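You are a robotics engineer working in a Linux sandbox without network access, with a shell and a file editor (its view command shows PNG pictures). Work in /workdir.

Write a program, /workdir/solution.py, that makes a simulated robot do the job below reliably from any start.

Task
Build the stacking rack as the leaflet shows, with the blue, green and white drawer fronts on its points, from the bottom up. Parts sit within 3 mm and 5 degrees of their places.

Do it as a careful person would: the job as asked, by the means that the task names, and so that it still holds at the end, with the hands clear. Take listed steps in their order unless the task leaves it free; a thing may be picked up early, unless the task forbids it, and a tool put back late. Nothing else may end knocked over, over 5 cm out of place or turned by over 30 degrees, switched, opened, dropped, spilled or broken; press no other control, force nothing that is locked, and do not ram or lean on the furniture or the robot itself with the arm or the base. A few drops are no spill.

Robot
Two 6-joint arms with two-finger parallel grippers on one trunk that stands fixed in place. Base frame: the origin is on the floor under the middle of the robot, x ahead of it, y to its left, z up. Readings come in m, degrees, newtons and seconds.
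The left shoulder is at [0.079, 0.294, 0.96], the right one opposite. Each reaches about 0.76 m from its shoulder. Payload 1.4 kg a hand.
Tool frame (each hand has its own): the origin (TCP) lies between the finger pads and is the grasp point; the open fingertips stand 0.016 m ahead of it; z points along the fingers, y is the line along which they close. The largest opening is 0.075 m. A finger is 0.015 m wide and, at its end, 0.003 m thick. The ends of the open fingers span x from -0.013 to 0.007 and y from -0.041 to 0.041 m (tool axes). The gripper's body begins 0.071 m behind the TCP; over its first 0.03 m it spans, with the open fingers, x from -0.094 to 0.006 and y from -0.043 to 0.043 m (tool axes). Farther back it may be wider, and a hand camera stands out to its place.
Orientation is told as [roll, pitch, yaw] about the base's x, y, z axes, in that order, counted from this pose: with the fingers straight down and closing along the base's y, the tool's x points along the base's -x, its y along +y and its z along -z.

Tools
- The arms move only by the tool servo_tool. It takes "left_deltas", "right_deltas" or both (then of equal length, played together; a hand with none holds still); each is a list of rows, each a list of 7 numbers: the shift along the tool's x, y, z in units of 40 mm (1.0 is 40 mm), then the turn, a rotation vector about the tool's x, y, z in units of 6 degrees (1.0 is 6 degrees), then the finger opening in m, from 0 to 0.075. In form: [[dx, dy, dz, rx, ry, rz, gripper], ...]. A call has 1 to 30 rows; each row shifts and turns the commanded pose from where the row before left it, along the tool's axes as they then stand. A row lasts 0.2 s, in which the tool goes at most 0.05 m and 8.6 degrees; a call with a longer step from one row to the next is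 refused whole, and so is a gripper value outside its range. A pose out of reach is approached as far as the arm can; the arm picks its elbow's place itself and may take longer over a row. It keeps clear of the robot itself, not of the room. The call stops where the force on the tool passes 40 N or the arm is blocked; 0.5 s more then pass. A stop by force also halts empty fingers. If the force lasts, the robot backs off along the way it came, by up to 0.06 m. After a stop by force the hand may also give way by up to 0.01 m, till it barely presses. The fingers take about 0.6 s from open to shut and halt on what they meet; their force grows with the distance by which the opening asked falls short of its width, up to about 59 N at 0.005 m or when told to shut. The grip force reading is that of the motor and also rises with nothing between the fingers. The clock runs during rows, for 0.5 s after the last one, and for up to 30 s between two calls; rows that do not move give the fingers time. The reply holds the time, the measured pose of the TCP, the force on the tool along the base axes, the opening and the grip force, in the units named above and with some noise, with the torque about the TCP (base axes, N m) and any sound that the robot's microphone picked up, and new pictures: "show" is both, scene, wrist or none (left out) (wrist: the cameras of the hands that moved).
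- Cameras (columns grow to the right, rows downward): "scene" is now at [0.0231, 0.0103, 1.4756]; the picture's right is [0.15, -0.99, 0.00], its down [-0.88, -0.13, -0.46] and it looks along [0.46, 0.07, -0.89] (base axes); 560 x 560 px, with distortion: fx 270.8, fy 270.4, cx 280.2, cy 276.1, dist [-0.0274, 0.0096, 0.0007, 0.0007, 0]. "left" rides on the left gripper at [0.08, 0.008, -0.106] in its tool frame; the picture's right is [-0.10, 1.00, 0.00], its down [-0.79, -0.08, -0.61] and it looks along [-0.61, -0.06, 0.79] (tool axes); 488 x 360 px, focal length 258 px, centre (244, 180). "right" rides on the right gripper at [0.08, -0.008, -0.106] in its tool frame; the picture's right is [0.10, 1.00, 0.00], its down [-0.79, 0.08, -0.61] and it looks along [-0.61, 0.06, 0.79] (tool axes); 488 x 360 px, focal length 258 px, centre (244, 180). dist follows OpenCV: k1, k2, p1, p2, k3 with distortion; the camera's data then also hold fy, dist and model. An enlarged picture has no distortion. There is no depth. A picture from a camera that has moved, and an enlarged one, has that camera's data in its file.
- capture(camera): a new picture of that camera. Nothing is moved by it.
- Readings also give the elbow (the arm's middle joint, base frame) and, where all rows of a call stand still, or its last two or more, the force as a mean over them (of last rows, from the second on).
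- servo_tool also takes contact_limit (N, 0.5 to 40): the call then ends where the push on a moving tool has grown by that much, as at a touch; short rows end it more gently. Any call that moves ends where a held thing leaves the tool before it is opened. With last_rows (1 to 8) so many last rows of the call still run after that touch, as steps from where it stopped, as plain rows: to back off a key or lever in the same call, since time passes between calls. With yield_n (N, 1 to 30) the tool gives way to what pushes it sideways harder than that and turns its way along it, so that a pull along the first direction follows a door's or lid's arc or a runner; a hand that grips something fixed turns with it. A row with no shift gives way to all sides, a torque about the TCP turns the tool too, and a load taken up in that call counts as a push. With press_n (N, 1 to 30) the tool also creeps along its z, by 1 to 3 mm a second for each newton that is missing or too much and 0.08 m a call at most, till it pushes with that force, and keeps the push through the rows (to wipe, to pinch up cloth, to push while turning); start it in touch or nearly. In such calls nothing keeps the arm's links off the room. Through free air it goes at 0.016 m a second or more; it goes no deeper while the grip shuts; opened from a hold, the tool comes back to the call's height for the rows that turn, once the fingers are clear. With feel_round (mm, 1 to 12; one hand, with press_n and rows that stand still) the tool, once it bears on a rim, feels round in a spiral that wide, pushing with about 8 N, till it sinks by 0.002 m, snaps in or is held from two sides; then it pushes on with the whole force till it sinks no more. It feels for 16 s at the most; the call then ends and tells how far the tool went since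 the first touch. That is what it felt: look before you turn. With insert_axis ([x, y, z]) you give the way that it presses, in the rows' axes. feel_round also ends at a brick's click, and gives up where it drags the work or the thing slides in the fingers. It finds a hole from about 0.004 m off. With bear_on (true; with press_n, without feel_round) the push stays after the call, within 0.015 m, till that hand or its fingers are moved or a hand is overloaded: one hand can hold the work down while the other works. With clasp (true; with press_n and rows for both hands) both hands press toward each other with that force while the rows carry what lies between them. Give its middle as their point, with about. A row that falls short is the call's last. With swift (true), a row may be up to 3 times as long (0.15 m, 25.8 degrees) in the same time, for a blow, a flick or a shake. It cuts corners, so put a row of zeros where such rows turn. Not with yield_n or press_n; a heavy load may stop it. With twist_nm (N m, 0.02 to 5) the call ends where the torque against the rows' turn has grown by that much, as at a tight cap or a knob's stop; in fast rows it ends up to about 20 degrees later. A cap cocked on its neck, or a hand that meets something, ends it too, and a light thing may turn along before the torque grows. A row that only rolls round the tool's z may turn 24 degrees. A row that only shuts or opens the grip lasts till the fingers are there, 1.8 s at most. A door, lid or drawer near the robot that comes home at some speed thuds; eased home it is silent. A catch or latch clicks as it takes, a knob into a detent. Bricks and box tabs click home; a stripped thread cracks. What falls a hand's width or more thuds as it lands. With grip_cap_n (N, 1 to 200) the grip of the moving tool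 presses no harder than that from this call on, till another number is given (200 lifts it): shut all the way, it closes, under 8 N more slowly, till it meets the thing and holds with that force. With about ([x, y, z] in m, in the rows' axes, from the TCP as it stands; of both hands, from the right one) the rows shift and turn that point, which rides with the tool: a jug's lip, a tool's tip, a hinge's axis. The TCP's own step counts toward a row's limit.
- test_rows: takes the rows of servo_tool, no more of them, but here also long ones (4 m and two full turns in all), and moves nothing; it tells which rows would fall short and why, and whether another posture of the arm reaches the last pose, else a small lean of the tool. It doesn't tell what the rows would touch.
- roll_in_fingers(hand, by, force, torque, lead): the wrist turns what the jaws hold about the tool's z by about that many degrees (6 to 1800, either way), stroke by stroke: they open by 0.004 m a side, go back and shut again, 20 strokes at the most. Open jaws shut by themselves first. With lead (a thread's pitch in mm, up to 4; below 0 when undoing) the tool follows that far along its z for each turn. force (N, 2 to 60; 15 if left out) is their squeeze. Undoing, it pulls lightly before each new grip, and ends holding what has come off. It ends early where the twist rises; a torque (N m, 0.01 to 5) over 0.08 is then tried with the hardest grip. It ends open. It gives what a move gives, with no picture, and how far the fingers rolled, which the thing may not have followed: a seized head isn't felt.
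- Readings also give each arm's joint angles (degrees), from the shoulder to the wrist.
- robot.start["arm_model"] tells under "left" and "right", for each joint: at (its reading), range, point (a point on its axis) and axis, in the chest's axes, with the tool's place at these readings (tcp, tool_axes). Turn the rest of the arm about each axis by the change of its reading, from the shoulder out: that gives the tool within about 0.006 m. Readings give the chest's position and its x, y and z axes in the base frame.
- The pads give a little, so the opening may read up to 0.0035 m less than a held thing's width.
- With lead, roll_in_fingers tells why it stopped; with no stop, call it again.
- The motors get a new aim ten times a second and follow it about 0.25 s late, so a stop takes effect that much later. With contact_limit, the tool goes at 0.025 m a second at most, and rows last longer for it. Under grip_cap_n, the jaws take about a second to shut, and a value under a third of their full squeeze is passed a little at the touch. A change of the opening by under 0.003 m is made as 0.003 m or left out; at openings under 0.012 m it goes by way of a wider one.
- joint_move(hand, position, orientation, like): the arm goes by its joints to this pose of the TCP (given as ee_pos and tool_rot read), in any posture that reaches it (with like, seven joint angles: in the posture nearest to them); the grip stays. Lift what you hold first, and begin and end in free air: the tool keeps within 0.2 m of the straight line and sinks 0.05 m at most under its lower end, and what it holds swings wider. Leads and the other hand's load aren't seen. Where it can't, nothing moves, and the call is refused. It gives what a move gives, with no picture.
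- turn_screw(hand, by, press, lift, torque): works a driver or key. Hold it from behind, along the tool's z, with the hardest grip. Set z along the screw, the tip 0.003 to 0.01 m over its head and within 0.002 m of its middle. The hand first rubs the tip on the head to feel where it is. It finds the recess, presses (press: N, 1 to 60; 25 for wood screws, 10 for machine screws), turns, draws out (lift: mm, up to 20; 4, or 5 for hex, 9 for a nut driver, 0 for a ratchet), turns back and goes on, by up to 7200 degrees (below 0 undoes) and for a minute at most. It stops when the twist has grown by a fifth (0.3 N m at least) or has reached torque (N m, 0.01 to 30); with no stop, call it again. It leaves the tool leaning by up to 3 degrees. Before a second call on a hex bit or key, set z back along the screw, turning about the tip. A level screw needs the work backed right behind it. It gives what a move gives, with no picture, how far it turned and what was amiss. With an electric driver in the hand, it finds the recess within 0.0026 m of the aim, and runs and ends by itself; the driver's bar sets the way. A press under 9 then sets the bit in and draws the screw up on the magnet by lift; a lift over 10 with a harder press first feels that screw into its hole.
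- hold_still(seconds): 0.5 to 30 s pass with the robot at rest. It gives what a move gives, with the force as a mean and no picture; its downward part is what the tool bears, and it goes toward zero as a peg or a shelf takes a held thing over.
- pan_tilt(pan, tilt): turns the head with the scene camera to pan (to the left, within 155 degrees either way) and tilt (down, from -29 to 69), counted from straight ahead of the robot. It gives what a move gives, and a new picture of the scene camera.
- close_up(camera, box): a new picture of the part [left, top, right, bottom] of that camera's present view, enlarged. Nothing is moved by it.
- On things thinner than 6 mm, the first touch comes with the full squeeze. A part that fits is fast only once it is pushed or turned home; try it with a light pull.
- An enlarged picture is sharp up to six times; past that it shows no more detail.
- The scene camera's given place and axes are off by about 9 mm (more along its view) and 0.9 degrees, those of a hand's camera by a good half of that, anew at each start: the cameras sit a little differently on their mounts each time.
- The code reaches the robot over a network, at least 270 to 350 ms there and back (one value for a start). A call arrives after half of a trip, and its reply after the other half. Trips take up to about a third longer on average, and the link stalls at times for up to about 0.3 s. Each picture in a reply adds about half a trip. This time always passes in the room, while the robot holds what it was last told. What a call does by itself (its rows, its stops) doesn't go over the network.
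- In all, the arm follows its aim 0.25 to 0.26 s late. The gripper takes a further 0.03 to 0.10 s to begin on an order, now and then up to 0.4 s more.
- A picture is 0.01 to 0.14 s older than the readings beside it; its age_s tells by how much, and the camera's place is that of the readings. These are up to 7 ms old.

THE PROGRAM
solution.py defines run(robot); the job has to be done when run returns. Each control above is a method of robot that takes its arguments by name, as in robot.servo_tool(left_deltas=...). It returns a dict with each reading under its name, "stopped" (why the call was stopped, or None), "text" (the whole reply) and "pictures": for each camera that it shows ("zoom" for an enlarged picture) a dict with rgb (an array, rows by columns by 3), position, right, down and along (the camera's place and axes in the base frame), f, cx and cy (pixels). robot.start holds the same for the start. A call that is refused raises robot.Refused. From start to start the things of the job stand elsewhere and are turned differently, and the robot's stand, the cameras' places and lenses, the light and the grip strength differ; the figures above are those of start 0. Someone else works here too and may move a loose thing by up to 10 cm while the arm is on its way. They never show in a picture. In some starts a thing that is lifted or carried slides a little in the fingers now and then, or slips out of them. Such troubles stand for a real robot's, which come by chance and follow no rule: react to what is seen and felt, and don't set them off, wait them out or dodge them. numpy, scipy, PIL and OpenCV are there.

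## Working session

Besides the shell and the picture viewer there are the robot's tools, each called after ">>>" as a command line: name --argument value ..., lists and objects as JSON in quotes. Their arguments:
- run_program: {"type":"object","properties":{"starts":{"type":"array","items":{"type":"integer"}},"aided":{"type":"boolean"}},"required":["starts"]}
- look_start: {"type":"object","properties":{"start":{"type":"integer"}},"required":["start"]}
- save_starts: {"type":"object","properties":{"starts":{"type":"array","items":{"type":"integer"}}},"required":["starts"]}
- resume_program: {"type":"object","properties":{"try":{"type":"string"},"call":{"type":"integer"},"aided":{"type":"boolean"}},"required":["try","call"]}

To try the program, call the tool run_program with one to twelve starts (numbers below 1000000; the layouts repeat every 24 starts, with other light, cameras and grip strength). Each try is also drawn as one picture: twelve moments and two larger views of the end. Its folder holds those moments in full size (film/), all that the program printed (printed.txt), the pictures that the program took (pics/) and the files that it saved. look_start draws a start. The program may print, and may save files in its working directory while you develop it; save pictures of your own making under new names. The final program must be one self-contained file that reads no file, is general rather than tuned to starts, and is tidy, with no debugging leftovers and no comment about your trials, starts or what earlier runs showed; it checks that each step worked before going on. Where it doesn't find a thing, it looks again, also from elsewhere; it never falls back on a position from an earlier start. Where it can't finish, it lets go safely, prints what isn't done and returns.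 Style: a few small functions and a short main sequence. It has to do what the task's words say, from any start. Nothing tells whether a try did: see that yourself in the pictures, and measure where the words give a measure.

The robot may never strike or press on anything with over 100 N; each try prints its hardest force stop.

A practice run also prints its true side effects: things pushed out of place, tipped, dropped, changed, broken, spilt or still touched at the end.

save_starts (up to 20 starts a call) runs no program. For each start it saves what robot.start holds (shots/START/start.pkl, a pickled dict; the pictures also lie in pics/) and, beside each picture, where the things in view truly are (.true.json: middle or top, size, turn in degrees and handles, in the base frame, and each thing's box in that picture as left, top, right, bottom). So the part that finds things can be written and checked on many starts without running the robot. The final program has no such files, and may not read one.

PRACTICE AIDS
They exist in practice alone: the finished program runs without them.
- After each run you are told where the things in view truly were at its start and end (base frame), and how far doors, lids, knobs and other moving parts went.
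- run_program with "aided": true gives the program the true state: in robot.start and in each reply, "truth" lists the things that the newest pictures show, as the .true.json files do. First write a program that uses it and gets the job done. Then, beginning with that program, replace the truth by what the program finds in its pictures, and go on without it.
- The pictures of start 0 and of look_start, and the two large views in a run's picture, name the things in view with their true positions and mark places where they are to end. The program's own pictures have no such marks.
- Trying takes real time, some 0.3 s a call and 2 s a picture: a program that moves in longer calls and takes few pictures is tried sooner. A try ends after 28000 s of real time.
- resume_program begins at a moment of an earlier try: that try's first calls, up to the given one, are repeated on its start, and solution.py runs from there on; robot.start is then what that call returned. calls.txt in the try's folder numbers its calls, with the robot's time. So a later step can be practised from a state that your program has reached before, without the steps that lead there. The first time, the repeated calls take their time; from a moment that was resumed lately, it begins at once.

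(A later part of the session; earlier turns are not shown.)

```bash
cd /workdir/src; cat j_job.py
```

```text
# ---------------------------------------------------------------- the job

# Postures for learning an arm's errors: turn aside, distance, height, pitch, side tilt, roll.
SIGHTS = [(0, 0.30, 0.24, 0, 0, 0), (-20, 0.38, 0.19, 10, 15, 45), (20, 0.38, 0.19, 10, -15, -45),
          (0, 0.48, 0.17, 25, 0, 0), (0, 0.28, 0.15, 20, 0, 0)]
SURE = 0.7          # the share of a part's edges that has to match for it to be surely in its place
HANDY = 1.2         # the cost of the hardest seat, up to which the base stands well


class Job:
    """Decides what to do next. Each move's method does one thing, and gives True once nothing is left to do."""

    def __init__(self, robot):
        self.robot, self.world, self.head = robot, World(), None
        self.arms = [Arm(robot, self.world, side) for side in ('left', 'right')]
        self.base, self.site = self.world.base, None
        self.groups = leaflet()
        self.steps = list(dict.fromkeys(step for group in self.groups for step in group))
        self.random, self.failed, self.failures, self.sought = np.random.default_rng(0), False, 0, 0

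    # Looking

    def park(self, *but):
        for arm in self.arms:
            if arm not in but and np.abs(arm.q - arm.home).max() > 8 * DEG:
                arm.travel(arm.home)

    def head_view(self):
        self.park()
        picture = mosaic(self.robot, 'scene', (0, 185, 370), (90, 275), 190, 190)
        self.head = self.head or Frame(self.world.belief, None, camera_pose(picture), spread(9, 9, 15, 1, 1, 1))
        return View(picture, self.head)

    def proof(self):
        """The weight of evidence that a find needs; after failures, less will do."""
        return 12 - 3 * self.failures

    def survey(self, latest=()):
        """Checks the loose and the latest fitted parts with the head, and seeks those that are not in their places."""
        world, view = self.world, self.head_view()
        doubts = {part: part.doubt(4 * UNSURE) for part in world.loose() if part.parent is self.base}
        doubts.update({part: part.doubt(RAISED) for part in latest if not part.slides()})
        shares = world.observe(view, doubts=doubts, limit=2)
        if shares.get(self.base, 1) < SURE:
            detect_rack(world, view)
            shares = world.observe(view, doubts=doubts, limit=2)
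        shares.update({part: 0 for part in world.loose() if world.mirage(part.pose())})
        unsure = [part for part in (*world.loose(), *latest) if shares.get(part, 1) < SURE]
        for part in unsure:
            part.found = False
        detect(world, view, self.proof(), rivals=shares)
        for part in unsure:
            part.found = part.found or shares[part] > 0.4
            part.step = part.step if part.found else None
        for part in world.parts:
            part.misses = 0
        if len(world.missing()) > self.sought:
            self.seek()
        self.sought = len(world.missing())

    def sight(self, arm, ahead, distance, height, pitch, tilt=0, roll=0):
        """Takes the hand to a place over the table, and takes a picture there."""
        pose = (shift(*arm.linkage.hub[:2], self.world.table.pose()[2, 3] + height) @ turn(2, ahead)
                @ shift(distance) @ turn(1, np.pi - pitch * DEG) @ turn(0, tilt * DEG) @ turn(2, roll * DEG))
        self.park(arm)
        return approach(arm, pose, 0)

    def prepare(self):
        """Maps the table, and looks at the parts from several postures, which tells the arms' and cameras' errors."""
        world = self.world
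        self.robot.pan_tilt(pan=12, tilt=57)
        view = self.head_view()
        take_stock(world, view, [name for name in LOOKS if name != 'post'])
        if not world.known():
            raise Trouble('no parts are to be seen')
        for _ in range(3):
            map_table(world, view)
            take_stock(world, view, LOOKS)
        for arm in self.arms[::-1]:
            places = np.array([part.pose()[:2, 3] for part in world.known()]) - arm.linkage.hub[:2]
            ahead = bearing((places / norm(places)[:, None] ** 4).sum(0))
            for aside, *posture in SIGHTS:
                with contextlib.suppress(Trouble):
                    arm.look(self.sight(arm, ahead + aside * DEG, *posture), limit=0.7)
        if world.missing():
            self.seek()
            map_table(world, self.head_view())
        return True

    def seek(self):
        """Looks for the missing parts from elsewhere, with the hands' cameras."""
        postures = (0.36, 0.29, -15, 0), (0.46, 0.3, 10, 110), (0.36, 0.29, 15, 0)
        for arm, ahead, (distance, height, pitch, roll) in itertools.product(self.arms, (35, 0, -35), postures):
            if self.world.missing():
                aside, roll = self.random.uniform(-1, 1, 2) * (12, roll)
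                with contextlib.suppress(Trouble):
                    self.sight(arm, (ahead + aside) * DEG, distance, height, pitch, roll=roll)
                    view = View(mosaic(self.robot, arm.side, (0, 240), (0, 130), 248, 183), arm.camera)
                    self.world.observe(view, arm.fingers(), limit=0.7)
                    detect(self.world, view, self.proof(), arm.fingers())

    # Weighing the choices

    def scene(self, part, keep=()):
        """Everything but the part; loose parts can be put aside unless they are to be kept."""
        movable = self.world.loose(part, *keep)
        return Scene(self.world, [other.planned() for other in self.world.known(part, *movable)], movable)

    def rack_pose(self):
        return self.base.pose() if self.site is None else self.site

    def rack(self, last):
        """The rack as it will stand when that step's turn has come."""
        pose, earlier = self.rack_pose(), self.steps[:self.steps.index(last)]
        return [(self.base.shape, pose), *((SHAPES[step.kind], pose @ step.seat) for step in earlier)]

    def last_step(self, part):
        return [step for step in self.steps if step.name == part.name][-1]

    def picks(self, part, scene, grips=None):
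        """The costs of taking the part; after failures they are shuffled a little, so that other ways get tried."""
        costs = grip_costs(self.arms, grips or grips_for(part), part.pose(), scene, taking=True)
        return costs + 0.6 * min(self.failures, 4) * self.random.random(costs.shape)

    def seat_costs(self, step, scene):
        grips, descent = GRIPS[step.kind], step.descent
        return grip_costs(self.arms, grips, shift(z=descent.drop) @ self.rack_pose() @ step.aim, scene,
                          useful=[np.where(grips.blind, np.inf, 0)] * 2, rise=descent.rise, gape=descent.gape)

    def next_use(self, step):
        """How a part for the step will be taken up: the grips, their costs at the seat, and the rack by then."""
        seats = self.seat_costs(step, Scene(self.world, self.rack(step)))
        return GRIPS[step.kind], np.minimum(seats.min(1, keepdims=True), ASIDE + 2), self.rack(step)

    def find_spot(self, part, grips, picks, avoid=NO_BALLS, use=None):
        """The best place on the table for the part: the cost of getting it there and onward, the pose, the hold."""
        next_grips, next_costs, rack = use or self.next_use(self.last_step(part))
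        others = [other.placed() for other in self.world.known(part)]
        now, later = Scene(self.world, others), Scene(self.world, others + rack)

        def onward(spot, scene):
            if spot[2, 2] < 0.5:
                return grip_costs(self.arms, FALLEN[part.kind], spot, scene, taking=True) + RELAY
            return grip_costs(self.arms, next_grips, spot, scene, taking=True) + next_costs

        def costs(spot, tilt, now=None, later=None):
            there = picks + grip_costs(self.arms, grips, spot @ tilt, now, useful=picks.min(1)).min(-2, keepdims=True)
            return there + onward(spot, later).min() if np.isfinite(there.min()) else there

        best = np.inf, None, None
        for let, rest in grips.rests or [(np.eye(4), np.eye(4))]:
            tilt = invert(rest) @ let
            spots, gaps = free_spots(self.world, part.shape, rest, later.fixed, avoid, self.random)
            risks = 3 * np.exp(-gaps / 0.015) + 2 * np.exp(-self.world.inland[cells(spots[:, :3, 3])] / 0.04)
            rough = risks + [costs(spot, tilt).min() for spot in spots]
            for i in np.argsort(rough)[:60]:
                if rough[i] < best[0] - 0.4:
                    hold = Hold(self.arms, grips, costs(spots[i], tilt, now, later) + risks[i])
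                    best = min(best, (hold.cost, spots[i] @ tilt, hold), key=lambda option: option[0])
        return best

    def ways_to_pull(self, rail, scene):
        """Ways in which the rail can be pulled toward an arm: cost, arm, point, way, and the ground that it sweeps."""
        for arm, point in itertools.product(self.arms, np.outer(POINTS, X[:2]) * MM):
            out = (rail.pose() @ shift(*point))[:2, 3] - arm.linkage.hub[:2]
            for aside, length in itertools.product(range(-90, 91, 30), (0.05, 0.1, 0.16)) if norm(out) < 0.85 else ():
                way = -length * turn(2, bearing(out) + aside * DEG)[:3, 0]
                poses = np.array([trail(rail.pose(), point, way, slowness)[2::2] for slowness in (0.11, 0.3)])
                swept = ground(rail.shape, poses.reshape(-1, 4, 4), 10 * MM)
                cost = scene.ground_cost(swept) + 5 * length + abs(aside) / 90
                if np.isfinite(cost):
                    cost += np.mean([min(grip_costs(self.arms, GRIPS['rail'], pose, scene, True).min(), 3 * ASIDE)
                                     for pose in poses[:, -1]])
                    yield cost, arm, point, way, swept

    def plan_pull(self, rail, scene):
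        """The best way to rake a rail into reach with a tie."""
        best = Pull(np.inf)
        if rail.kind != 'rail' or rail.tipped():
            return best
        ways = sorted(self.ways_to_pull(rail, scene), key=lambda option: option[0])
        for tie in (part for part in self.world.loose() if part.kind == 'tie'):
            around = self.scene(tie, [rail])
            picks, relay = self.picks(tie, around, RAKES), self.picks(tie, around).min() + RELAY
            rest = Scene(self.world, scene.placed, [part for part in scene.movable if part is not tie])
            for cost, arm, point, way, swept in ways:
                ahead = bearing((rail.pose() @ shift(*point))[:2, 3] - arm.linkage.hub[:2])
                promising = cost + min(picks.min(), relay) < best.cost
                for heading in ahead + np.array([0, -25, 25]) * DEG if promising else ():
                    ties = shift(*np.outer(way, np.linspace(0, 1, 5))) @ hook_pose(rail.pose(), point, heading)
                    held = place_balls(ties, tie.shape.ground + [0, 0, 0, 3 * MM]).reshape(-1, 4)
                    hooks = grip_costs(self.arms, RAKES, ties, rest)[:, :, :1].max(0)
                    hooks[1 - self.arms.index(arm)] = np.inf
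                    hold = Hold(self.arms, RAKES, hooks + np.minimum(picks, relay) + cost + rest.ground_cost(held))
                    if hold.cost < best.cost:
                        use = None if (hooks + picks).min() <= hooks.min() + relay else (RAKES, hooks, [])
                        space = np.r_[swept, held, hold.space(ties @ hold.turn)]
                        best = Pull(hold.cost, rail, point, heading, way, tie, hold, space, use)
        return best

    def plan_site(self):
        """The best way to pull the base by a pin to where its seats are in easy reach: cost, path, hold, space."""
        start, scene, grips = self.base.pose(), self.scene(self.base), GRIPS['base']
        ways = np.outer(np.geomspace(0.03, 0.3, 10), turn(2, np.arange(0, 360, 15) * DEG)[:, :3, 0]).reshape(-1, 3)
        picks, best = self.picks(self.base, scene), (np.inf,)
        for pin in np.array(PINS) * MM:
            at_pin = np.where(norm((grips.turns[:, None] @ grips.poses)[..., :2, 3] - pin) < MM, picks, np.inf)
            paths = trail(start, pin, ways, 0.22)
            costs = np.array([scene.ground_cost(ground(self.base.shape, path[1:], 14 * MM)) for path in paths]) / 2
            free = np.isfinite(costs)
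            sites = self.site_costs(paths[free, -2:]).max(1)
            costs[free] += 8 * norm(ways[free]) + 2 * sites + 2 * (sites > HANDY)
            for i in np.argsort(costs)[:30]:
                if costs[i] + at_pin.min() < best[0] - 0.2:
                    along = grip_costs(self.arms, grips, paths[i, 2::3], scene, useful=at_pin.min(1)).max(0)
                    hold = Hold(self.arms, grips, costs[i] + at_pin + along)
                    if hold.cost < best[0]:
                        space = np.r_[hold.space(paths[i]), ground(self.base.shape, paths[i, 1:], 14 * MM)]
                        best = hold.cost, paths[i], hold, space
        return best

    def site_costs(self, sites):
        """How awkward the hardest top seat is, for each pose of the base; failing all else, nearer is better."""
        worst = 0
        for step in self.steps[-5:]:
            grips = GRIPS[step.kind]
            easy = np.where((grips.costs < 1.5) & ~grips.blind, 0, np.inf)
            costs = grip_costs(self.arms[:1], grips, sites @ step.aim, useful=[easy], rise=step.descent.above + 8 * MM)
            worst = np.maximum(worst, (costs + grips.costs).min((-3, -2, -1)))
        return np.minimum(worst, 15 * norm(sites[..., :2, 3] - self.arms[0].linkage.hub[:2]))

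    # Moves

    def clear(self, scene, space, keep, avoid=NO_BALLS):
        """Puts aside one of the parts that stand in the space. Gives True if there was none."""
        blockers = scene.blockers(space)
        if blockers:
            part = min(blockers, key=lambda part: self.picks(part, self.scene(part, keep)).min())
            self.put_aside(part, keep, np.r_[avoid, space])
        return not blockers

    def put_aside(self, part, keep=(), avoid=NO_BALLS, use=None):
        scene = self.scene(part, keep)
        picks = self.picks(part, scene)
        if not np.isfinite(picks.min()):
            return self.free([part], keep, avoid)
        cost, spot, hold = self.find_spot(part, grips_for(part), picks, avoid, use)
        if not np.isfinite(cost):
            raise Trouble(f'there is no room to put the {part.name} aside')
        if self.clear(scene, hold.entry_space(part.pose()), (*keep, part), avoid):
            self.park(hold.arm)
            take(hold, part)
            set_down(hold.arm, spot)

    def lay_down(self, arm, avoid=NO_BALLS):
        """Puts what the arm holds on the best free spot."""
        part = arm.held
        row = invert(part.local), np.eye(4)[None], arm.width, arm.width, 0.0, False
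        picks = np.where([[[other is arm]] for other in self.arms], 0, np.inf)
        as_held = Grips(part.kind, len(arm.grips.turns), [row], arm.grips.rests)
        cost, spot, _ = self.find_spot(part, as_held, picks, avoid)
        if not np.isfinite(cost):
            raise Trouble(f'there is no room to put the {part.name} down')
        set_down(arm, spot)

    def free(self, parts, keep=(), avoid=NO_BALLS):
        """Works on one of some parts that cannot be gripped as they lie. On the rack, the front may have to go."""
        plate, group = self.world.plate(), next(group for group in self.groups if not all(map(Step.done, group)))
        if plate.step in group and any(part.parent is self.base for part in parts):
            plate.step = None
            return
        plan = min((self.plan_pull(part, self.scene(part, keep)) for part in parts), key=lambda plan: plan.cost)
        if not np.isfinite(plan.cost):
            raise Trouble(f'a {parts[0].name} is out of reach')
        self.rake(plan, (*keep, plan.rail), avoid)

    def rake(self, plan, keep, avoid):
        """Pulls a rail nearer with a tie for a hook, once the tie lies right and nothing is in the way."""
        arm, tie = plan.hold.arm, plan.tie
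        if plan.use:
            return self.put_aside(tie, keep, np.r_[avoid, plan.space], plan.use)
        if self.clear(self.scene(tie, keep), np.r_[plan.space, plan.hold.entry_space(tie.pose())], (*keep, tie), avoid):
            self.park(arm)
            take(plan.hold, tie)
            tow(arm, plan.rail, plan.point, plan.heading, plan.way)
            self.lay_down(arm, np.r_[avoid, plan.space])
            plan.rail.misses = 2

    def move_base(self):
        """Slides the base to where the arm reaches all of its seats."""
        self.site = None
        if not self.base.found:
            self.seek()
        if not self.base.found:
            raise Trouble('the base is not to be seen')
        if self.site_costs(self.base.pose()) < HANDY + 0.3:
            return True
        plan = self.plan_site()
        if not np.isfinite(plan[0]):
            raise Trouble('the base cannot be brought into reach')
        _, path, hold, space = plan
        self.site = path[-1]
        if self.clear(self.scene(self.base), space, ()):
            self.park(hold.arm)
            drag(hold, self.base, path)

    def last_scene(self, part):
        return Scene(self.world, self.rack(self.last_step(part)))

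    def hemmed(self, part):
        """Whether the rack will make the part hard to grip by the time of its last turn."""
        return grip_costs(self.arms, GRIPS[part.kind], part.pose(), self.last_scene(part), taking=True).min() > TIGHT

    def rescue(self):
        """Moves a part away that the growing rack would cut off."""
        for part in self.world.loose():
            if not part.laid and self.hemmed(part) and self.plan_pull(part, self.last_scene(part)).cost > 2 * ASIDE:
                return self.put_aside(part)
        return True

    def fit(self, group):
        """Works toward the group's next step: its front first, then the farthest."""
        left = [step for step in group if not step.done()]
        if not left:
            return self.inspect(group)
        if any(step.kind == 'front' and step.done() and not self.sits(step) for step in group):
            self.inspect(group[:1])
            return False
        if any(self.settle(part, step) for step in left for part in self.world.loose() if part.name == step.name):
            return False
        far = {step: norm((self.base.pose() @ step.seat)[:2, 3] - self.arms[0].linkage.hub[:2]) for step in left}
        step = max(left, key=lambda step: (step.kind == 'front', far[step]))
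        strays = [part for part in self.world.loose() if part.parent is self.base or part.tipped()]
        for part in strays:
            if part.name != step.name:
                return self.put_aside(part)
        stock = strays or [part for part in self.world.loose() if part.name == step.name]
        if not stock:
            self.seek()
            raise Trouble(f'a {step.name} was not to be seen')
        return self.fetch(step, stock)

    def option(self, step, part):
        """What it costs to use the part for the step: the cost, the part, its scene, two holds, and the mere pick."""
        grips, scene = GRIPS[step.kind], self.scene(part)
        picks, seats = self.picks(part, scene, grips), self.seat_costs(step, scene)
        if not np.isfinite(seats.min()):
            raise Trouble(f'the seat for a {step.name} is out of reach')
        hold = Hold(self.arms, grips, picks + seats.min(1, keepdims=True))
        pick = (self.picks(part, scene) if part.tipped() else picks).min()
        cost = min(hold.cost, pick + RELAY) - 2 * self.hemmed(part)
        return cost, part, scene, hold, Hold(self.arms, grips, hold.only(seats)), pick

    def fetch(self, step, stock):
        """Brings the handiest part of the stock to the step's seat, or does what has to come before that."""
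        options = [self.option(step, part) for part in stock]
        cost, part, scene, hold, seated, pick = min(options, key=lambda option: option[0])
        if not np.isfinite(cost):
            return self.free(stock)
        if hold.cost > pick + RELAY:
            return self.put_aside(part, use=self.next_use(step))
        seat = shift(z=step.descent.drop) @ self.base.pose() @ step.aim
        space = np.r_[hold.entry_space(part.pose()), seated.space(seat, step.descent.gape),
                      ground(part.shape, seat[None], 0)]
        if self.clear(scene, space, (part,)):
            self.park(hold.arm)
            take(hold, part)
            self.mount(hold.arm, step)

    def mount(self, arm, step):
        """Puts the held part on the rack."""
        part = arm.held
        descent = DESCENTS['covered'] if self.world.covered(part) else step.descent
        self.world.belief.loosen(self.base, spread(0.4, 0.4, 0, 0, 0, 0.15))
        met = put(arm, self.base, step.aim, descent)
        release(arm, self.base, step.seat @ invert(step.aim) @ met, descent)
        step.tries, step.presses = step.tries + 1, 0
        if not self.accept(part, step):
            raise Trouble(f'the {part.name} does not sit right')
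        self.failures = 0

    def nearest_seat(self, part, step):
        seats = self.base.pose() @ step.seat @ GRIPS[step.kind].turns
        return seats[norm((seats - part.pose())[:, :3, 0]).argmin()]

    def accept(self, part, step):
        """Counts the part as fitted if it sits right."""
        seat = self.nearest_seat(part, step)
        aside, height = misfit(part, seat)
        if aside < 5 * MM and -6 * MM < height < 2.5 * MM and not part.tipped():
            step.part, part.step = part, step
            if step.descent.pinned:
                part.attach(self.base, seat, PINNED, seat)
        return step.done()

    def settle(self, part, step):
        """Attends to a loose part on the step's pins that sits right after all or needs a push. Gives True if so."""
        if not (step.descent.pinned and part.parent is self.base and not step.done()):
            return False
        if self.accept(part, step):
            return True
        seat = self.nearest_seat(part, step)
        aside, height = misfit(part, seat)
        if part.kind == 'post' or step.presses > 1 or aside > 3 * MM or not 0 < height < step.descent.threading[1]:
            return False
        hold = Hold(self.arms, PRESSES, self.picks(part, self.scene(part, self.world.parts), PRESSES))
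        step.presses += 1
        if np.isfinite(hold.cost):
            self.park(hold.arm)
            press(hold, part, seat)
        return True

    def sits(self, step):
        """Whether the step's part is measured to be in its seat; the demand is eased with each try, and under rails."""
        if not step.done():
            return False
        eased = 0.3 * step.tries + self.world.covered(step.part)
        return step.offset() < (2 + step.tries if step.descent.pinned else min(1.5 + eased, 2.7)) * MM

    def inspect(self, group):
        """Measures the group's parts with the head. One that is off its seat counts as loose again."""
        for step in group:
            self.world.belief.loosen(step.part, RESTING * (step.kind == 'front'))
        self.survey([step.part for step in group])
        for step in group:
            if not self.sits(step):
                step.part.step, step.tries = None, step.tries + step.descent.pinned
        return all(step.done() for step in group)

    def recover(self):
        """Frees the hands after a move that failed."""
        for arm in self.arms:
            if arm.held:
                arm.grip(0.0)
            if arm.held and arm.width < 5 * MM:
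                arm.held.attach(self.world.table, arm.held.pose(), UNPLACED, np.eye(4))
                arm.held.found, arm.held = False, None
            if arm.held and self.world.covered(arm.held):
                let_go(arm)
            if np.abs(arm.q - arm.home).max() > 8 * DEG:
                arm.rise(0.04)
            if arm.held:
                self.lay_down(arm)

    def repeat(self, move, *arguments):
        """Makes the move until nothing is left for it to do; after a failure it frees the hands and looks again."""
        self.failures = 0
        for _ in range(40):
            try:
                if self.failed:
                    self.recover()
                if self.head and (self.failed or any(part.lost() for part in self.world.parts)):
                    self.survey()
                self.failed = False
                if move(*arguments):
                    return
            except (Trouble, self.robot.Refused, np.linalg.LinAlgError) as trouble:
                print(f'Trouble: {trouble}.')
                self.failed, self.failures = True, self.failures + 1
                if self.failures > 10:
                    break
        raise Trouble('the work makes no headway')

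    def build(self):
        if not any(step.done() for step in self.steps):
            self.repeat(self.move_base)
        for group in self.groups:
            if not all(step.done() for step in group):
                if group is not self.groups[0]:
                    with contextlib.suppress(Trouble):
                        self.repeat(self.rescue)
                self.repeat(self.fit, group)

    def finish(self):
        """Frees the hands, draws them back, and tells what is not done."""
        if any(arm.held for arm in self.arms):
            with contextlib.suppress(Trouble, self.robot.Refused):
                self.recover()
        with contextlib.suppress(Trouble, self.robot.Refused):
            for arm in self.arms:
                if arm.held:
                    let_go(arm)
            self.park()
        left = [step.name for step in self.steps if not step.done()]
        print('Not fitted: ' + ', '.join(left) + '.' if left else 'The rack is built.')


def run(robot):
    job = Job(robot)
    try:
        job.repeat(job.prepare)
        job.build()
    except Trouble as trouble:
        print(f'Giving up: {trouble}.')
    finally:
        job.finish()
```

```bash
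cd /workdir/src; cat f_survey.py e_world.py
```

```text
# ---------------------------------------------------------------- finding things from above

WOOD, STEEL = (0.55, -0.07, 0.05), (0.55, -0.47, -0.01)
UNPLACED = spread(20, 20, 0.1, 0.05, 0.05, 5)
FLAT, LEANING = spread(4, 4, 0.1, 0.05, 0.05, 3), spread(6, 6, 6, 14, 8, 5)
# Tint against the table (light, red over blue, green); length, width and height of that face; poses.
LOOKS = {
    'blue front': [((-0.05, -0.89, -0.03), (240, 90, 18), [np.eye(4)])],
    'green front': [((0.52, -0.38, 0.10), (240, 90, 18), [np.eye(4)])],
    'white front': [((0.90, -0.42, 0.01), (240, 90, 18), [np.eye(4)])],
    'base': [(WOOD, (230, 176, 14), [np.eye(4)])],
    'tie': [((0.28, 0.40, -0.16), (200, 25, 12), [np.eye(4), *TIPPED['tie']])],
    'rail': [(WOOD, (158, 26, 12), [np.eye(4), *TIPPED['rail']])],
    'post': [(STEEL, (20, 20, 62), [np.eye(4)]), (STEEL, (62, 18, 14), TIPPED['post'])],
}


def top_view(view, height):
    """The picture laid on a level plane, as tints against the table; NaN outside the picture."""
    local = apply(invert(view.camera.pose()), np.dstack([GRID, np.full(GRID.shape[:2], height)]).reshape(-1, 3))
    pixels = view.project(local).reshape(GRID.shape).astype(np.float32)
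    light = np.log(cv2.remap(cv2.GaussianBlur(view.rgb, (0, 0), 0.8), pixels, None, cv2.INTER_LINEAR) + np.float32(1))
    tints = light @ np.array([[1 / 3, 1, -0.5], [1 / 3, 0, 1], [1 / 3, -1, -0.5]], np.float32)
    tints[~view.shows(pixels)] = np.nan
    middle = tints[view.shows(pixels) & (np.abs(GRID - [0.55, 0.15]) < [0.25, 0.55]).all(-1)]
    return tints - (np.median(middle[middle[:, 1] >= np.percentile(middle[:, 1], 25)], 0) if len(middle) else np.nan)


def likeness(tints, tint):
    """How near the tints are to a part's; steel varies much in brightness."""
    tolerance = np.float32([0.36 if tint is STEEL else 0.22, 0.16, 0.06])
    return np.nan_to_num(np.exp(-norm((tints - np.float32(tint)) / tolerance) ** 4 / 4))


def patches(likely, length, width):
    """Places and headings at which a patch of that size stands out, the clearest first."""
    half = np.array([length, width]) * MM / 2 / CELL
    steps = np.arange(-int(norm(half + 3)), int(norm(half + 3)) + 1)
    offsets = np.stack(np.meshgrid(steps, steps, indexing='ij'), -1)
    best, headings = np.zeros_like(likely), np.zeros_like(likely)
    for heading in np.arange(0, 180, 4 if length > width else 180) * DEG:
        beyond = np.abs(offsets @ turn(2, heading)[:2, :2]) - half
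        beyond = beyond.max(-1) if length > width else norm(offsets) - half[0]
        inside, rim = beyond < 0, (beyond > 0.8) & (beyond < 2.2 + width / 25)
        score = cv2.filter2D(likely, -1, (inside / inside.sum() - rim / rim.sum()).astype(np.float32))
        headings[score > best] = heading
        best = np.maximum(best, score)
    while best.max() > 0.3:
        cell = np.unravel_index(best.argmax(), best.shape)
        place = shift(*GRID[cell]) @ turn(2, headings[cell])
        yield place
        best[(np.abs((GRID - GRID[cell]) @ place[:2, :2]) < np.maximum(half * CELL * 0.8, 0.012)).all(-1)] = 0


class Sighting:
    """A shape's pose in a picture, the share of its edges that match, and the weight of that evidence."""

    def __init__(self, pose, share=0.0, count=1, evidence=None, on_table=False):
        self.pose, self.share, self.evidence, self.on_table = pose, share, evidence, on_table
        self.weight = (share - 0.65 + 0.08 * on_table) * count


class Search:
    """Looks in one picture for parts of one name whose places are not known."""

    def __init__(self, world, view, name, balls=NO_BALLS):
        self.world, self.view, self.name, self.balls = world, view, name, balls
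        self.shape, self.eye = SHAPES[name.split()[-1]], view.camera.pose()[:3, 3]
        self.ground = (world.inland > 0) & ((world.leeway > 0.03) | (name in ('base', *FRONTS)))

    def outline(self, pose):
        solids = Solids([(self.shape, pose), *map(Part.placed, self.world.known())])
        return self.view.outline(self.shape, pose, solids, self.balls)

    def claimed(self):
        """Which pixels lie on the edges of the rack."""
        mask, solids = np.zeros(self.view.size[::-1], np.uint8), self.world.solids()
        for part in self.world.known(*self.world.loose()):
            points, tangents = self.view.outline(*part.placed(), solids, self.balls)
            ends = points[:, None] + tangents[:, None] * [[-2.5 * MM], [2.5 * MM]]
            pixels = self.view.project(apply(invert(self.view.camera.pose()) @ part.pose(), ends))
            cv2.polylines(mask, list(np.round(pixels).astype(np.int32)), False, 1, 3)
        return mask > 0

    def rested(self, pose, reach):
        """The pose, slid along the line of sight till it bears on both sides of its middle; None if it can't."""
        slides = sorted(np.arange(-reach, reach + MM, 3 * MM), key=abs)
        poses = shift(*np.outer(unit(pose[:3, 3] - self.eye), slides)) @ pose
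        points, solid = self.shape.edges[:, :3], self.shape.solids[0]
        world = apply(poses, points)
        gaps = np.minimum(world[..., 2] - self.world.table.pose()[2, 3], self.world.solids().distance(world, 0.03))
        gaps -= np.abs(self.shape.edges[:, 12]) * (pose[2, 2] < 0.9)
        half = (points - solid[:3])[:, solid[3:6].argmax() * (pose[2, 2] < 0.9)] > 0
        bears = np.maximum(gaps[:, half].min(1), gaps[:, ~half].min(1)) < 12 * MM
        return next(iter(poses[bears & (gaps.min(1) > -2.5 * MM)]), None)

    def flat(self, place, rest):
        """Fits the shape as lying level at about that place."""
        pose, outline = place @ rest, self.outline(place @ rest)
        if len(outline[0]) < 30:
            return Sighting(pose)
        from_place, from_table = (adjoint(invert(pose) @ axes) for axes in (place, self.world.table.pose()))
        cov = from_place @ FLAT @ from_place.T
        camera = from_table @ self.world.relation(self.view, self.world.table)[1] @ from_table.T
        sight = np.r_[unit(self.eye - pose[:3, 3]) @ pose[:3, :3], 0, 0, 0]
        depth = np.outer(sight, sight) * (sight @ camera @ sight)
        share, step, information, pull = self.view.fit(pose, *outline, cov + camera, cov + depth)
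        step = cov @ np.linalg.solve(cov + camera, step)
        return Sighting(pose @ from_step(step), share, len(outline[0]), (information, pull - information @ step),
                        place[2, 3] < self.world.table.pose()[2, 3] + MM)

    def leaning(self, place, rest):
        """Fits the shape as resting anyhow on other things. The rack's own edges are no evidence for it."""
        pose = place @ rest
        for cov in (LEANING, LEANING / 4):
            points, tangents = self.outline(pose)
            u, v = np.round(self.view.project(apply(invert(self.view.camera.pose()) @ pose, points))).astype(int).T
            own = ~self.claimed[v, u]
            if own.sum() < 30:
                return Sighting(pose)
            from_place = adjoint(invert(pose) @ place)
            share, step = self.view.fit(pose, points[own], tangents[own], *[from_place @ cov @ from_place.T] * 2)[:2]
            pose = pose @ from_step(step)
        rested = self.rested(pose, 24 * MM) if share > 0.65 else None
        return Sighting(pose) if rested is None else Sighting(rested, share, own.sum())

    def anyhow(self, place, rests):
        """The likeliest of all the ways in which a fallen part may lie at the place."""
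        level = [self.flat(place, rest) for rest in rests if rest[2, 2] > -0.9]
        level = [seen for seen in level if seen.on_table or seen.share > 0.65 and self.rested(seen.pose, 0) is not None]
        return max([*level, *(self.leaning(place, rest) for rest in rests)], key=lambda seen: seen.weight)

    def unexplained(self, middle, alike):
        """Whether a part may be there: in nothing, behind nothing, and not just one of those alike, farther off."""
        solids, alike = self.world.solids(), Solids(part.placed() for part in self.world.known() if part.name in alike)
        ray = middle + np.outer(np.arange(0, 0.3, 3 * MM), unit(middle - self.eye))
        first = (solids.distance(ray, 0.01) < 0).argmax()
        return (solids.distance(middle, 0.01) > 0 and alike.distance(ray[first], 0.01) > 0
                and self.ground[cells(middle)] and not solids.hide(self.eye, middle + 6 * MM * Z))

    def sightings(self, level=0.0, fallen=None):
        """The parts at that level, found by colour and confirmed by their edges.

        They stand upright, unless the pose is given from which one may have fallen.
        """
        world, region = self.world, self.ground
        if level and fallen is not None:
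            region = (np.abs((GRID - world.base.pose()[:2, 3]) @ world.base.pose()[:2, :2]) < [0.22, 0.19]).all(-1)
        for tint, (length, width, height), rests in LOOKS[self.name][:1 if fallen is None else None]:
            likely = likeness(top_view(self.view, world.table.pose()[2, 3] + level + height * MM), tint) * region
            places = itertools.islice(patches(likely, length, width), 24)
            places = (world.table.pose() @ shift(z=level) @ place for place in places)
            places = (place for place in places if self.unexplained(apply(place, np.outer(0.7 * height * MM, Z)),
                                                                    ['rail', 'base'] if tint is WOOD else [self.name]))
            for place in places if fallen is None else [*places, shift(z=level) @ world.levelled(fallen)]:
                seen = self.flat(place, rests[0]) if fallen is None else self.anyhow(place, rests)
                if (seen.share > 0.65 and not world.mirage(seen.pose)
                        and self.unexplained(apply(seen.pose, self.shape.solids[:1, :3]), [self.name])):
                    yield seen

    def adopt(self, part, seen):
        """Takes the part to be lying where it was sighted."""
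        world = self.world
        doubt = UNPLACED if seen.evidence else LEANING
        part.attach(world.table if seen.on_table else world.base, seen.pose, doubt, upright(seen.pose))
        part.found, part.step, part.misses, part.laid = True, None, 0, False
        if seen.evidence:
            world.belief.fuse(world.relation(self.view, part)[0], *seen.evidence)


def take_stock(world, view, names):
    """Seeks the missing parts of those names as they were laid out: upright on the table."""
    for search in (Search(world, view, name) for name in names):
        for part, seen in zip([part for part in world.missing() if part.name == search.name], search.sightings()):
            search.adopt(part, seen)


def detect(world, view, least, balls=NO_BALLS, rivals=()):
    """Seeks each missing part anywhere. A find needs the least weight, and a better share than its rival old pose."""
    for part in sorted(world.missing(), key=lambda part: bool(part.step)):
        search, rival = Search(world, view, part.name, balls), dict(rivals).get(part, 0)
        runs = [search.sightings(level, part.pose()) for level in world.levels()]
        finds = itertools.chain(*runs) if world.base.found else search.sightings()
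        finds = [seen for seen in finds if seen.weight > least and seen.share > rival + 0.08]
        if finds:
            search.adopt(part, max(finds, key=lambda seen: seen.weight))


def lies_otherwise(world, view, part, share, balls):
    """Whether a close view shows a long part to lean or to lie on another face; if so, that is adopted."""
    if share > 0.8 or not (part.kind in ('rail', 'tie') or part.tipped()):
        return False
    search = Search(world, view, part.name, balls)
    middle = part.pose() @ shift(*part.shape.solids[0, :3]) @ turn(1, np.pi / 2 * (part.kind == 'post'))
    place = shift(z=max(middle[2, 3] - world.table.pose()[2, 3] - 16 * MM, 0)) @ world.levelled(middle)
    part.found = False
    seen = search.anyhow(place, LOOKS[part.name][-1][2])
    part.found = True
    if seen.share < max(0.7, share + 0.12) or seen.pose[:, 2] @ part.pose()[:, 2] > np.cos(5 * DEG):
        return False
    search.adopt(part, seen)
    return True


def detect_rack(world, view):
    """Seeks a rack that is no longer in its place, by its topmost plate."""
    base, plate = world.base, world.plate()
    rack = [base, *(part for part in world.known() if part.parent is base)]
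    lift = invert(base.pose()) @ plate.pose()
    for part in rack:
        part.found = False
    for seen in itertools.islice(Search(world, view, plate.name).sightings(lift[2, 3]), 1):
        pose = seen.pose @ turn(2, np.pi * (seen.pose[:, 0] @ plate.pose()[:, 0] < 0)) @ shift(z=-lift[2, 3])
        base.attach(world.table, pose, UNPLACED / 100, pose)
    for part in rack:
        part.found = True


def first_line(mask):
    """The straight line on which most rows of the mask begin."""
    rows = np.flatnonzero(mask.any(1))[::3]
    return np.poly1d(siegelslopes(mask[rows].argmax(1), rows)[:2])


def map_table(world, view):
    """Maps how far each spot is from the table's edges and from tall things that are not parts."""
    top = world.table.pose()[2, 3]
    light, red, green = np.moveaxis(np.nan_to_num(top_view(view, top), nan=9), -1, 0)
    bare = (np.abs(light + 0.1) < 0.45) & (np.abs(red) < 0.2) & (np.abs(green) < 0.08)
    points = np.dstack([GRID, np.full(GRID.shape[:2], top + MM)]).reshape(-1, 3)
    covered = world.solids().hide(view.camera.pose()[:3, 3], points).reshape(bare.shape)
    usual = bare | (cv2.dilate(covered.astype(np.uint8), np.ones((7, 7))) > 0)
    wide = cv2.morphologyEx(cv2.medianBlur(usual.astype(np.uint8), 5), cv2.MORPH_OPEN, np.ones((25, 25)))
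    labels = cv2.connectedComponents(wide)[1]
    wide = labels == np.bincount(labels[covered], minlength=1).argmax()
    rows = slice(cells(np.array([0.7, 0]))[0])
    row, column = np.indices(wide.shape)
    table = ((row > first_line(wide.T)(column)) & (column > first_line(wide[rows])(row))
             & (column[:, ::-1] > first_line(wide[rows, ::-1])(row))).astype(np.uint8)
    strange = cv2.morphologyEx(cv2.medianBlur(table & ~usual, 5), cv2.MORPH_OPEN, np.ones((13, 13)))
    world.inland = cv2.distanceTransform(table, cv2.DIST_L2, 5) * CELL
    world.leeway = cv2.distanceTransform(1 - strange, cv2.DIST_L2, 5).clip(0, 100) * CELL


def mosaic(robot, camera, columns, rows, width, height):
    """One sharp picture, pieced together from enlarged pictures of the boxes at those columns and rows."""
    tiles = [robot.close_up(camera=camera, box=[u, v, u + width, v + height])['pictures']['zoom']
             for v in rows for u in columns]
    f, middle = tiles[1]['f'], np.array([900.0, 600.0])
    rgb = np.zeros((1200, 1800, 3), np.uint8)
    for tile in tiles:
        scale = f / tile['f']
        warp = np.c_[scale * np.eye(2), middle - 0.5 - scale * (np.array([tile['cx'], tile['cy']]) - 0.5)]
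        cv2.warpAffine(tile['rgb'], warp, rgb.shape[1::-1], rgb, cv2.INTER_LINEAR, cv2.BORDER_TRANSPARENT)
    left, top, width, height = cv2.boundingRect(rgb.max(2))
    return dict(tiles[1], rgb=rgb[top:top + height, left:left + width], cx=middle[0] - left, cy=middle[1] - top)


def camera_pose(picture):
    pose = shift(*picture['position'])
    pose[:3, :3] = Rotation.from_matrix(np.stack([picture[key] for key in ('right', 'down', 'along')], 1)).as_matrix()
    return pose


# ---------------------------------------------------------------- the table and what is on it

FRONTS = ['blue front', 'green front', 'white front']
STOCK = ['base', *FRONTS, *['tie'] * 2, *['rail'] * 6, *['post'] * 8]
NO_BALLS = np.zeros((0, 4))
BRUSHED = spread(1.8, 1.8, 0, 0, 0, 0.8)
DRIFT = np.diag((np.array([0.15, 0.15, 0.2, 0.25, 0.25, 0.25]) * DEG) ** 2)     # of the joints' errors with posture
SHOULDERS = np.array([[0.06, -0.3, 0.96], [0.06, 0.3, 0.96]])
CELL = 3 * MM
GRID = np.stack(np.meshgrid(np.arange(0.12, 0.98, CELL), np.arange(-0.75, 1.1, CELL), indexing='ij'), -1)


def cells(points):
    """Index of the grid cells under the points."""
    index = np.round((points[..., :2] - GRID[0, 0]) / CELL).astype(int)
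    return tuple(np.moveaxis(np.clip(index, 0, np.array(GRID.shape[:2]) - 1), -1, 0))


class World:
    """The parts, and the work of keeping their poses in step with the pictures."""

    def __init__(self):
        self.belief = Belief()
        self.table = Frame(self.belief, None, shift(z=0.74), spread(0, 0, 10, 0, 0, 0))
        self.parts = [Part(self.table, name) for name in STOCK]
        self.base = self.parts[0]
        self.inland = self.leeway = np.ones(GRID.shape[:2], np.float32)
        self.vacant, self.shunned = [], NO_BALLS

    def known(self, *but):
        return [part for part in self.parts if part.found and part not in but]

    def missing(self):
        return [part for part in self.parts if not part.found]

    def loose(self, *but):
        return [part for part in self.known(self.base, *but) if not part.step]

    def plate(self):
        """The rack's topmost plate: the base, or a front on it."""
        fronts = [part for part in self.known() if part.kind == 'front' and part.parent is self.base]
        return max((part for part in fronts if norm(part.local[:2, 3]) < 0.02),
                   key=lambda part: part.local[2, 3], default=self.base)

    def covered(self, part):
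        """Whether it is a front on the rack with a rail above it, so that it can be lifted only a little."""
        x, y, z = (invert(self.base.pose()) @ part.pose())[:3, 3]
        rails = [other.step.seat[2, 3] for other in self.known() if other.kind == 'rail' and other.step]
        return part.kind == 'front' and np.hypot(x, y) < 0.06 and z + 0.03 < max(rails, default=0)

    def levels(self):
        """Heights at which a fallen part may lie: the table's, the base's, and the rack's three topmost."""
        tops = {round(part.step.seat[2, 3] + 2 * part.shape.solids[0, 5], 3) for part in self.known() if part.step}
        return [0.0, 20 * MM, *sorted(tops)[-3:]]

    def levelled(self, pose):
        """The pose, laid flat on the table."""
        return self.table.pose() @ shift(*pose[:2, 3]) @ turn(2, bearing(pose[:, 0]))

    def mirage(self, pose):
        """Whether a part has been looked for there in vain, again and again."""
        return sum(norm((pose - place)[:2, 3]) < 0.015 for place in self.vacant) > 2

    def solids(self, *but):
        return Solids(part.placed() for part in self.known(*but))

    def clearance(self, balls, solids):
        """The gap around each ball: to the table, the solids, tall strange things and the robot's own body."""
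        centres, radii = balls[..., :3], balls[..., 3]
        height = centres[..., 2] - self.table.pose()[2, 3]
        strange = np.hypot(self.leeway[cells(centres)] - 8 * MM, np.maximum(height - 0.35, 0))
        body = norm(centres - np.clip(centres, *SHOULDERS)) - 0.105
        return np.min([height, strange, body, solids.distance(centres, 0.07)], 0) - radii

    def brush(self, balls):
        """Allows for a small shift of each part that the balls may have touched."""
        for part in filter(Part.slides, self.known(self.base)):
            if (Solids([part.placed()]).distance(balls[:, :3], 0.07) - balls[:, 3]).min() < 1.5 * MM:
                self.belief.loosen(part, part.doubt(BRUSHED))

    def relation(self, view, part):
        """Jacobian and covariance of the part's pose as the camera sees it."""
        jacobian = adjoint(invert(part.pose())) @ (part.jacobian() - view.camera.jacobian())
        return jacobian, jacobian @ self.belief.cov @ jacobian.T

    def register(self, view, outlines, unknown, doubt):
        """Aligns the given parts roughly, as one body. If that goes badly, the unknown may be off by the doubt."""
        if sum(len(points) for points, _ in outlines.values()) < 40:
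            return
        middle = shift(*np.mean([part.pose()[:3, 3] for part in outlines], 0))
        drawn, gram, jacobian = [], 0, 0
        for part, (points, tangents) in outlines.items():
            move = invert(middle) @ part.pose()
            drawn.append(np.c_[apply(move, points), tangents @ move[:3, :3].T])
            slopes = view.linearise(middle, *np.hsplit(drawn[-1], 2))[2].reshape(-1, 6)
            gram = gram + slopes.T @ slopes
            jacobian = jacobian + slopes.T @ slopes @ adjoint(move) @ self.relation(view, part)[0]
        drawn, jacobian = np.concatenate(drawn), np.linalg.lstsq(gram, jacobian, rcond=1e-8)[0]
        outline, cov = (middle, *np.hsplit(drawn[::1 + len(drawn) // 400], 2)), jacobian @ self.belief.cov @ jacobian.T
        share, step = view.fit(*outline, cov, cov)[:2]
        if share < 0.8 and doubt.any():
            cov = cov + jacobian[:, unknown.slot] @ doubt @ jacobian[:, unknown.slot].T
            wide = view.fit(*outline, cov, cov)
            if wide[0] > max(share + 0.05, 0.55):
                self.belief.loosen(unknown, doubt)
                share, step = wide[:2]
        if share > 0.45:
            self.belief.fuse(jacobian, gram / len(drawn), gram / len(drawn) @ step)

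    def align(self, view, part, outline, doubt=None):
        """Fits one part; if that goes badly, it is sought as far off as the doubt. Gives the share that matched."""
        jacobian, cov = self.relation(view, part)
        share, _, information, pull = view.fit(part.pose(), *outline, cov, cov)
        if doubt is None and part.slides() and part is not self.base and len(outline[0]) >= 40:
            doubt = part.doubt(3 * BRUSHED)
        if doubt is not None and share < 0.88:
            wide = view.fit(part.pose(), *outline, cov + doubt, cov + doubt)
            if wide[0] > max(share + 0.08, 0.55):
                self.belief.loosen(part, doubt)
                share, _, information, pull = wide
        if share > 0.4:
            self.belief.fuse(jacobian, information, pull)
        return share

    def observe(self, view, balls=NO_BALLS, doubts=(), limit=0.5):
        """Updates everything from one picture. Gives the matched share of each part in sight."""
        def outlines(parts):
            solids = self.solids()
            drawn = {part: view.outline(*part.placed(), solids, balls) for part in parts}
            return {part: outline for part, outline in drawn.items() if len(outline[0]) >= 14}

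        near = [part for part in self.known() if norm((part.pose() - view.camera.pose())[:3, 3]) < limit]
        resting = outlines(part for part in near if part.parent in (self.table, self.base))
        rack = {part: outline for part, outline in resting.items() if part is self.base or not part.slides()}
        arm = view.camera.parent
        self.register(view, resting, *(arm.drift, 8 * DRIFT) if arm else (view.camera, 0 * DRIFT))
        self.register(view, rack, self.base, 3 * BRUSHED)
        seen = outlines(near)
        order = sorted(seen, key=lambda part: (part in doubts, -len(seen[part][0])))
        shares = {part: self.align(view, part, seen[part], dict(doubts).get(part)) for part in order}
        for part, share in shares.items():
            part.misses = 0 if share > 0.45 else part.misses + (share < 0.3 and len(seen[part][0]) >= 40)
        return shares
```

```bash
cd /workdir/dev; cat sm.sh; ./sm.sh '047*394' | tail -60
```

```text
#!/bin/bash
# short story of runs
for d in /workdir/runs/$1; do echo "=== $(basename $d)"; python3 - $d <<'P'
import sys,re
out=[];n=0
for l in open(sys.argv[1]+'/dev.log'):
    m=re.match(r'\[(\d+)\] (.*)',l)
    if not m: continue
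    n,t=m.groups(); w=t.split()
    if w[:2]==['>>','clasp']: out.append('\n'*0+'[%s]%s:%s%s'%(n,w[2][0].upper(),w[3],'s'*int(w[7])))
    elif w[:2]==['>>','put']: out.append('>'); tries=0
    elif w[:1]==['misfit']: out[-1]+='.'; last=w[1]+'/'+w[2]
    elif w[:2] in(['>>','drag'],['>>','pull'],['>>','tow'],['>>','press'],['>>','topple']): out.append('[%s]'%n+t[3:].upper().split('T=')[0])
    elif w[:2]==['>>','ADOPT']: out.append('<%s>'%re.sub(r' +',' ',t[9:]))
    elif 'test drop' in t: pass
    elif w[:1]==['!!']: out.append('[%s]'%n+t.replace('Trouble: ','').replace('the ','')[:90])
    elif w[:2]==['FRONT','head']: out.append('{%s}'%t[11:].replace('  ',' ').replace('[ ','['))
    elif w[:2] in(['==','seek'],['>>','detect_rack']) or w[0]=='MISSING': out.append('[%s]'%n+t[:40])
    elif w[:2]==['==','survey']: out.append('S')
    elif w[0] in('STOP/SOUND','END','FINAL'): out.append('[%s]'%n+t[:24]+'..'+t[45:90] if w[0]!='END' else t)
print(' '.join(out))
P
done
=== 047_start394
[30]L:ti4 >.. [44]DRAG [-0.05  0.04 -0.  ] 27  [44]L:ba0 S [77]L:ra11 >......... [95]L:ra8 > [104]!! DROP ra8 [0.43 0.28 0.86] from rack 0.08 S [114]== seek done 1 <ra8 0.80/9 lean [0.41 0.28 0.78] tilt 133>.. [188]L:ra8 [190]!! rail is not where it was expected. S <ra8 0.89/11 lean [0.38 0.3 0.77] tilt 82>.. [198]L:ra8 [200]!! rail is not where it was expected. S <ra8 0.91/10 lean [0.38 0.3 0.77] tilt 85>.. [208]L:ra8 [210]!! rail is not where it was expected. S <ra8 0.84/10 lean [0.39 0.29 0.78] tilt 88>.. [218]L:ra8 <ra8 0.85/12 lean [0.39 0.29 0.78] tilt 89> [220]!! rail lies otherwise than it seemed. S.. [228]L:ra8 [230]!! rail is not where it was expected. S.. [238]L:ra8 <ra8 0.78/7 lean [0.38 0.29 0.78] tilt 91> [240]!! rail lies otherwise than it seemed. S <ra8 0.88/12 lean [0.4 0.29 0.78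] tilt 87>.. [248]L:ra8 [250]!! rail is not where it was expected. S <ra8 0.79/9 lean [0.4 0.29 0.77] tilt 94>.. [258]L:ra8 <ra8 0.84/7 lean [0.4 0.28 0.78] tilt 94> [260]!! rail lies otherwise than it seemed. S.. [268]L:ra8 <ra8 0.76/4 lean [0.38 0.29 0.78] tilt 89> [270]!! rail lies otherwise than it seemed. S <ra8 0.83/12 lean [0.39 0.28 0.78] tilt 83>.. [278]L:ra8 [281]!! rail is not where it was expected. [281]!! Giving up: work makes no headway. [282]!! Not fitted: rail, blue front, post, post, post, post, rail, rail, green front, post, po END calls 282 cpu 76
```

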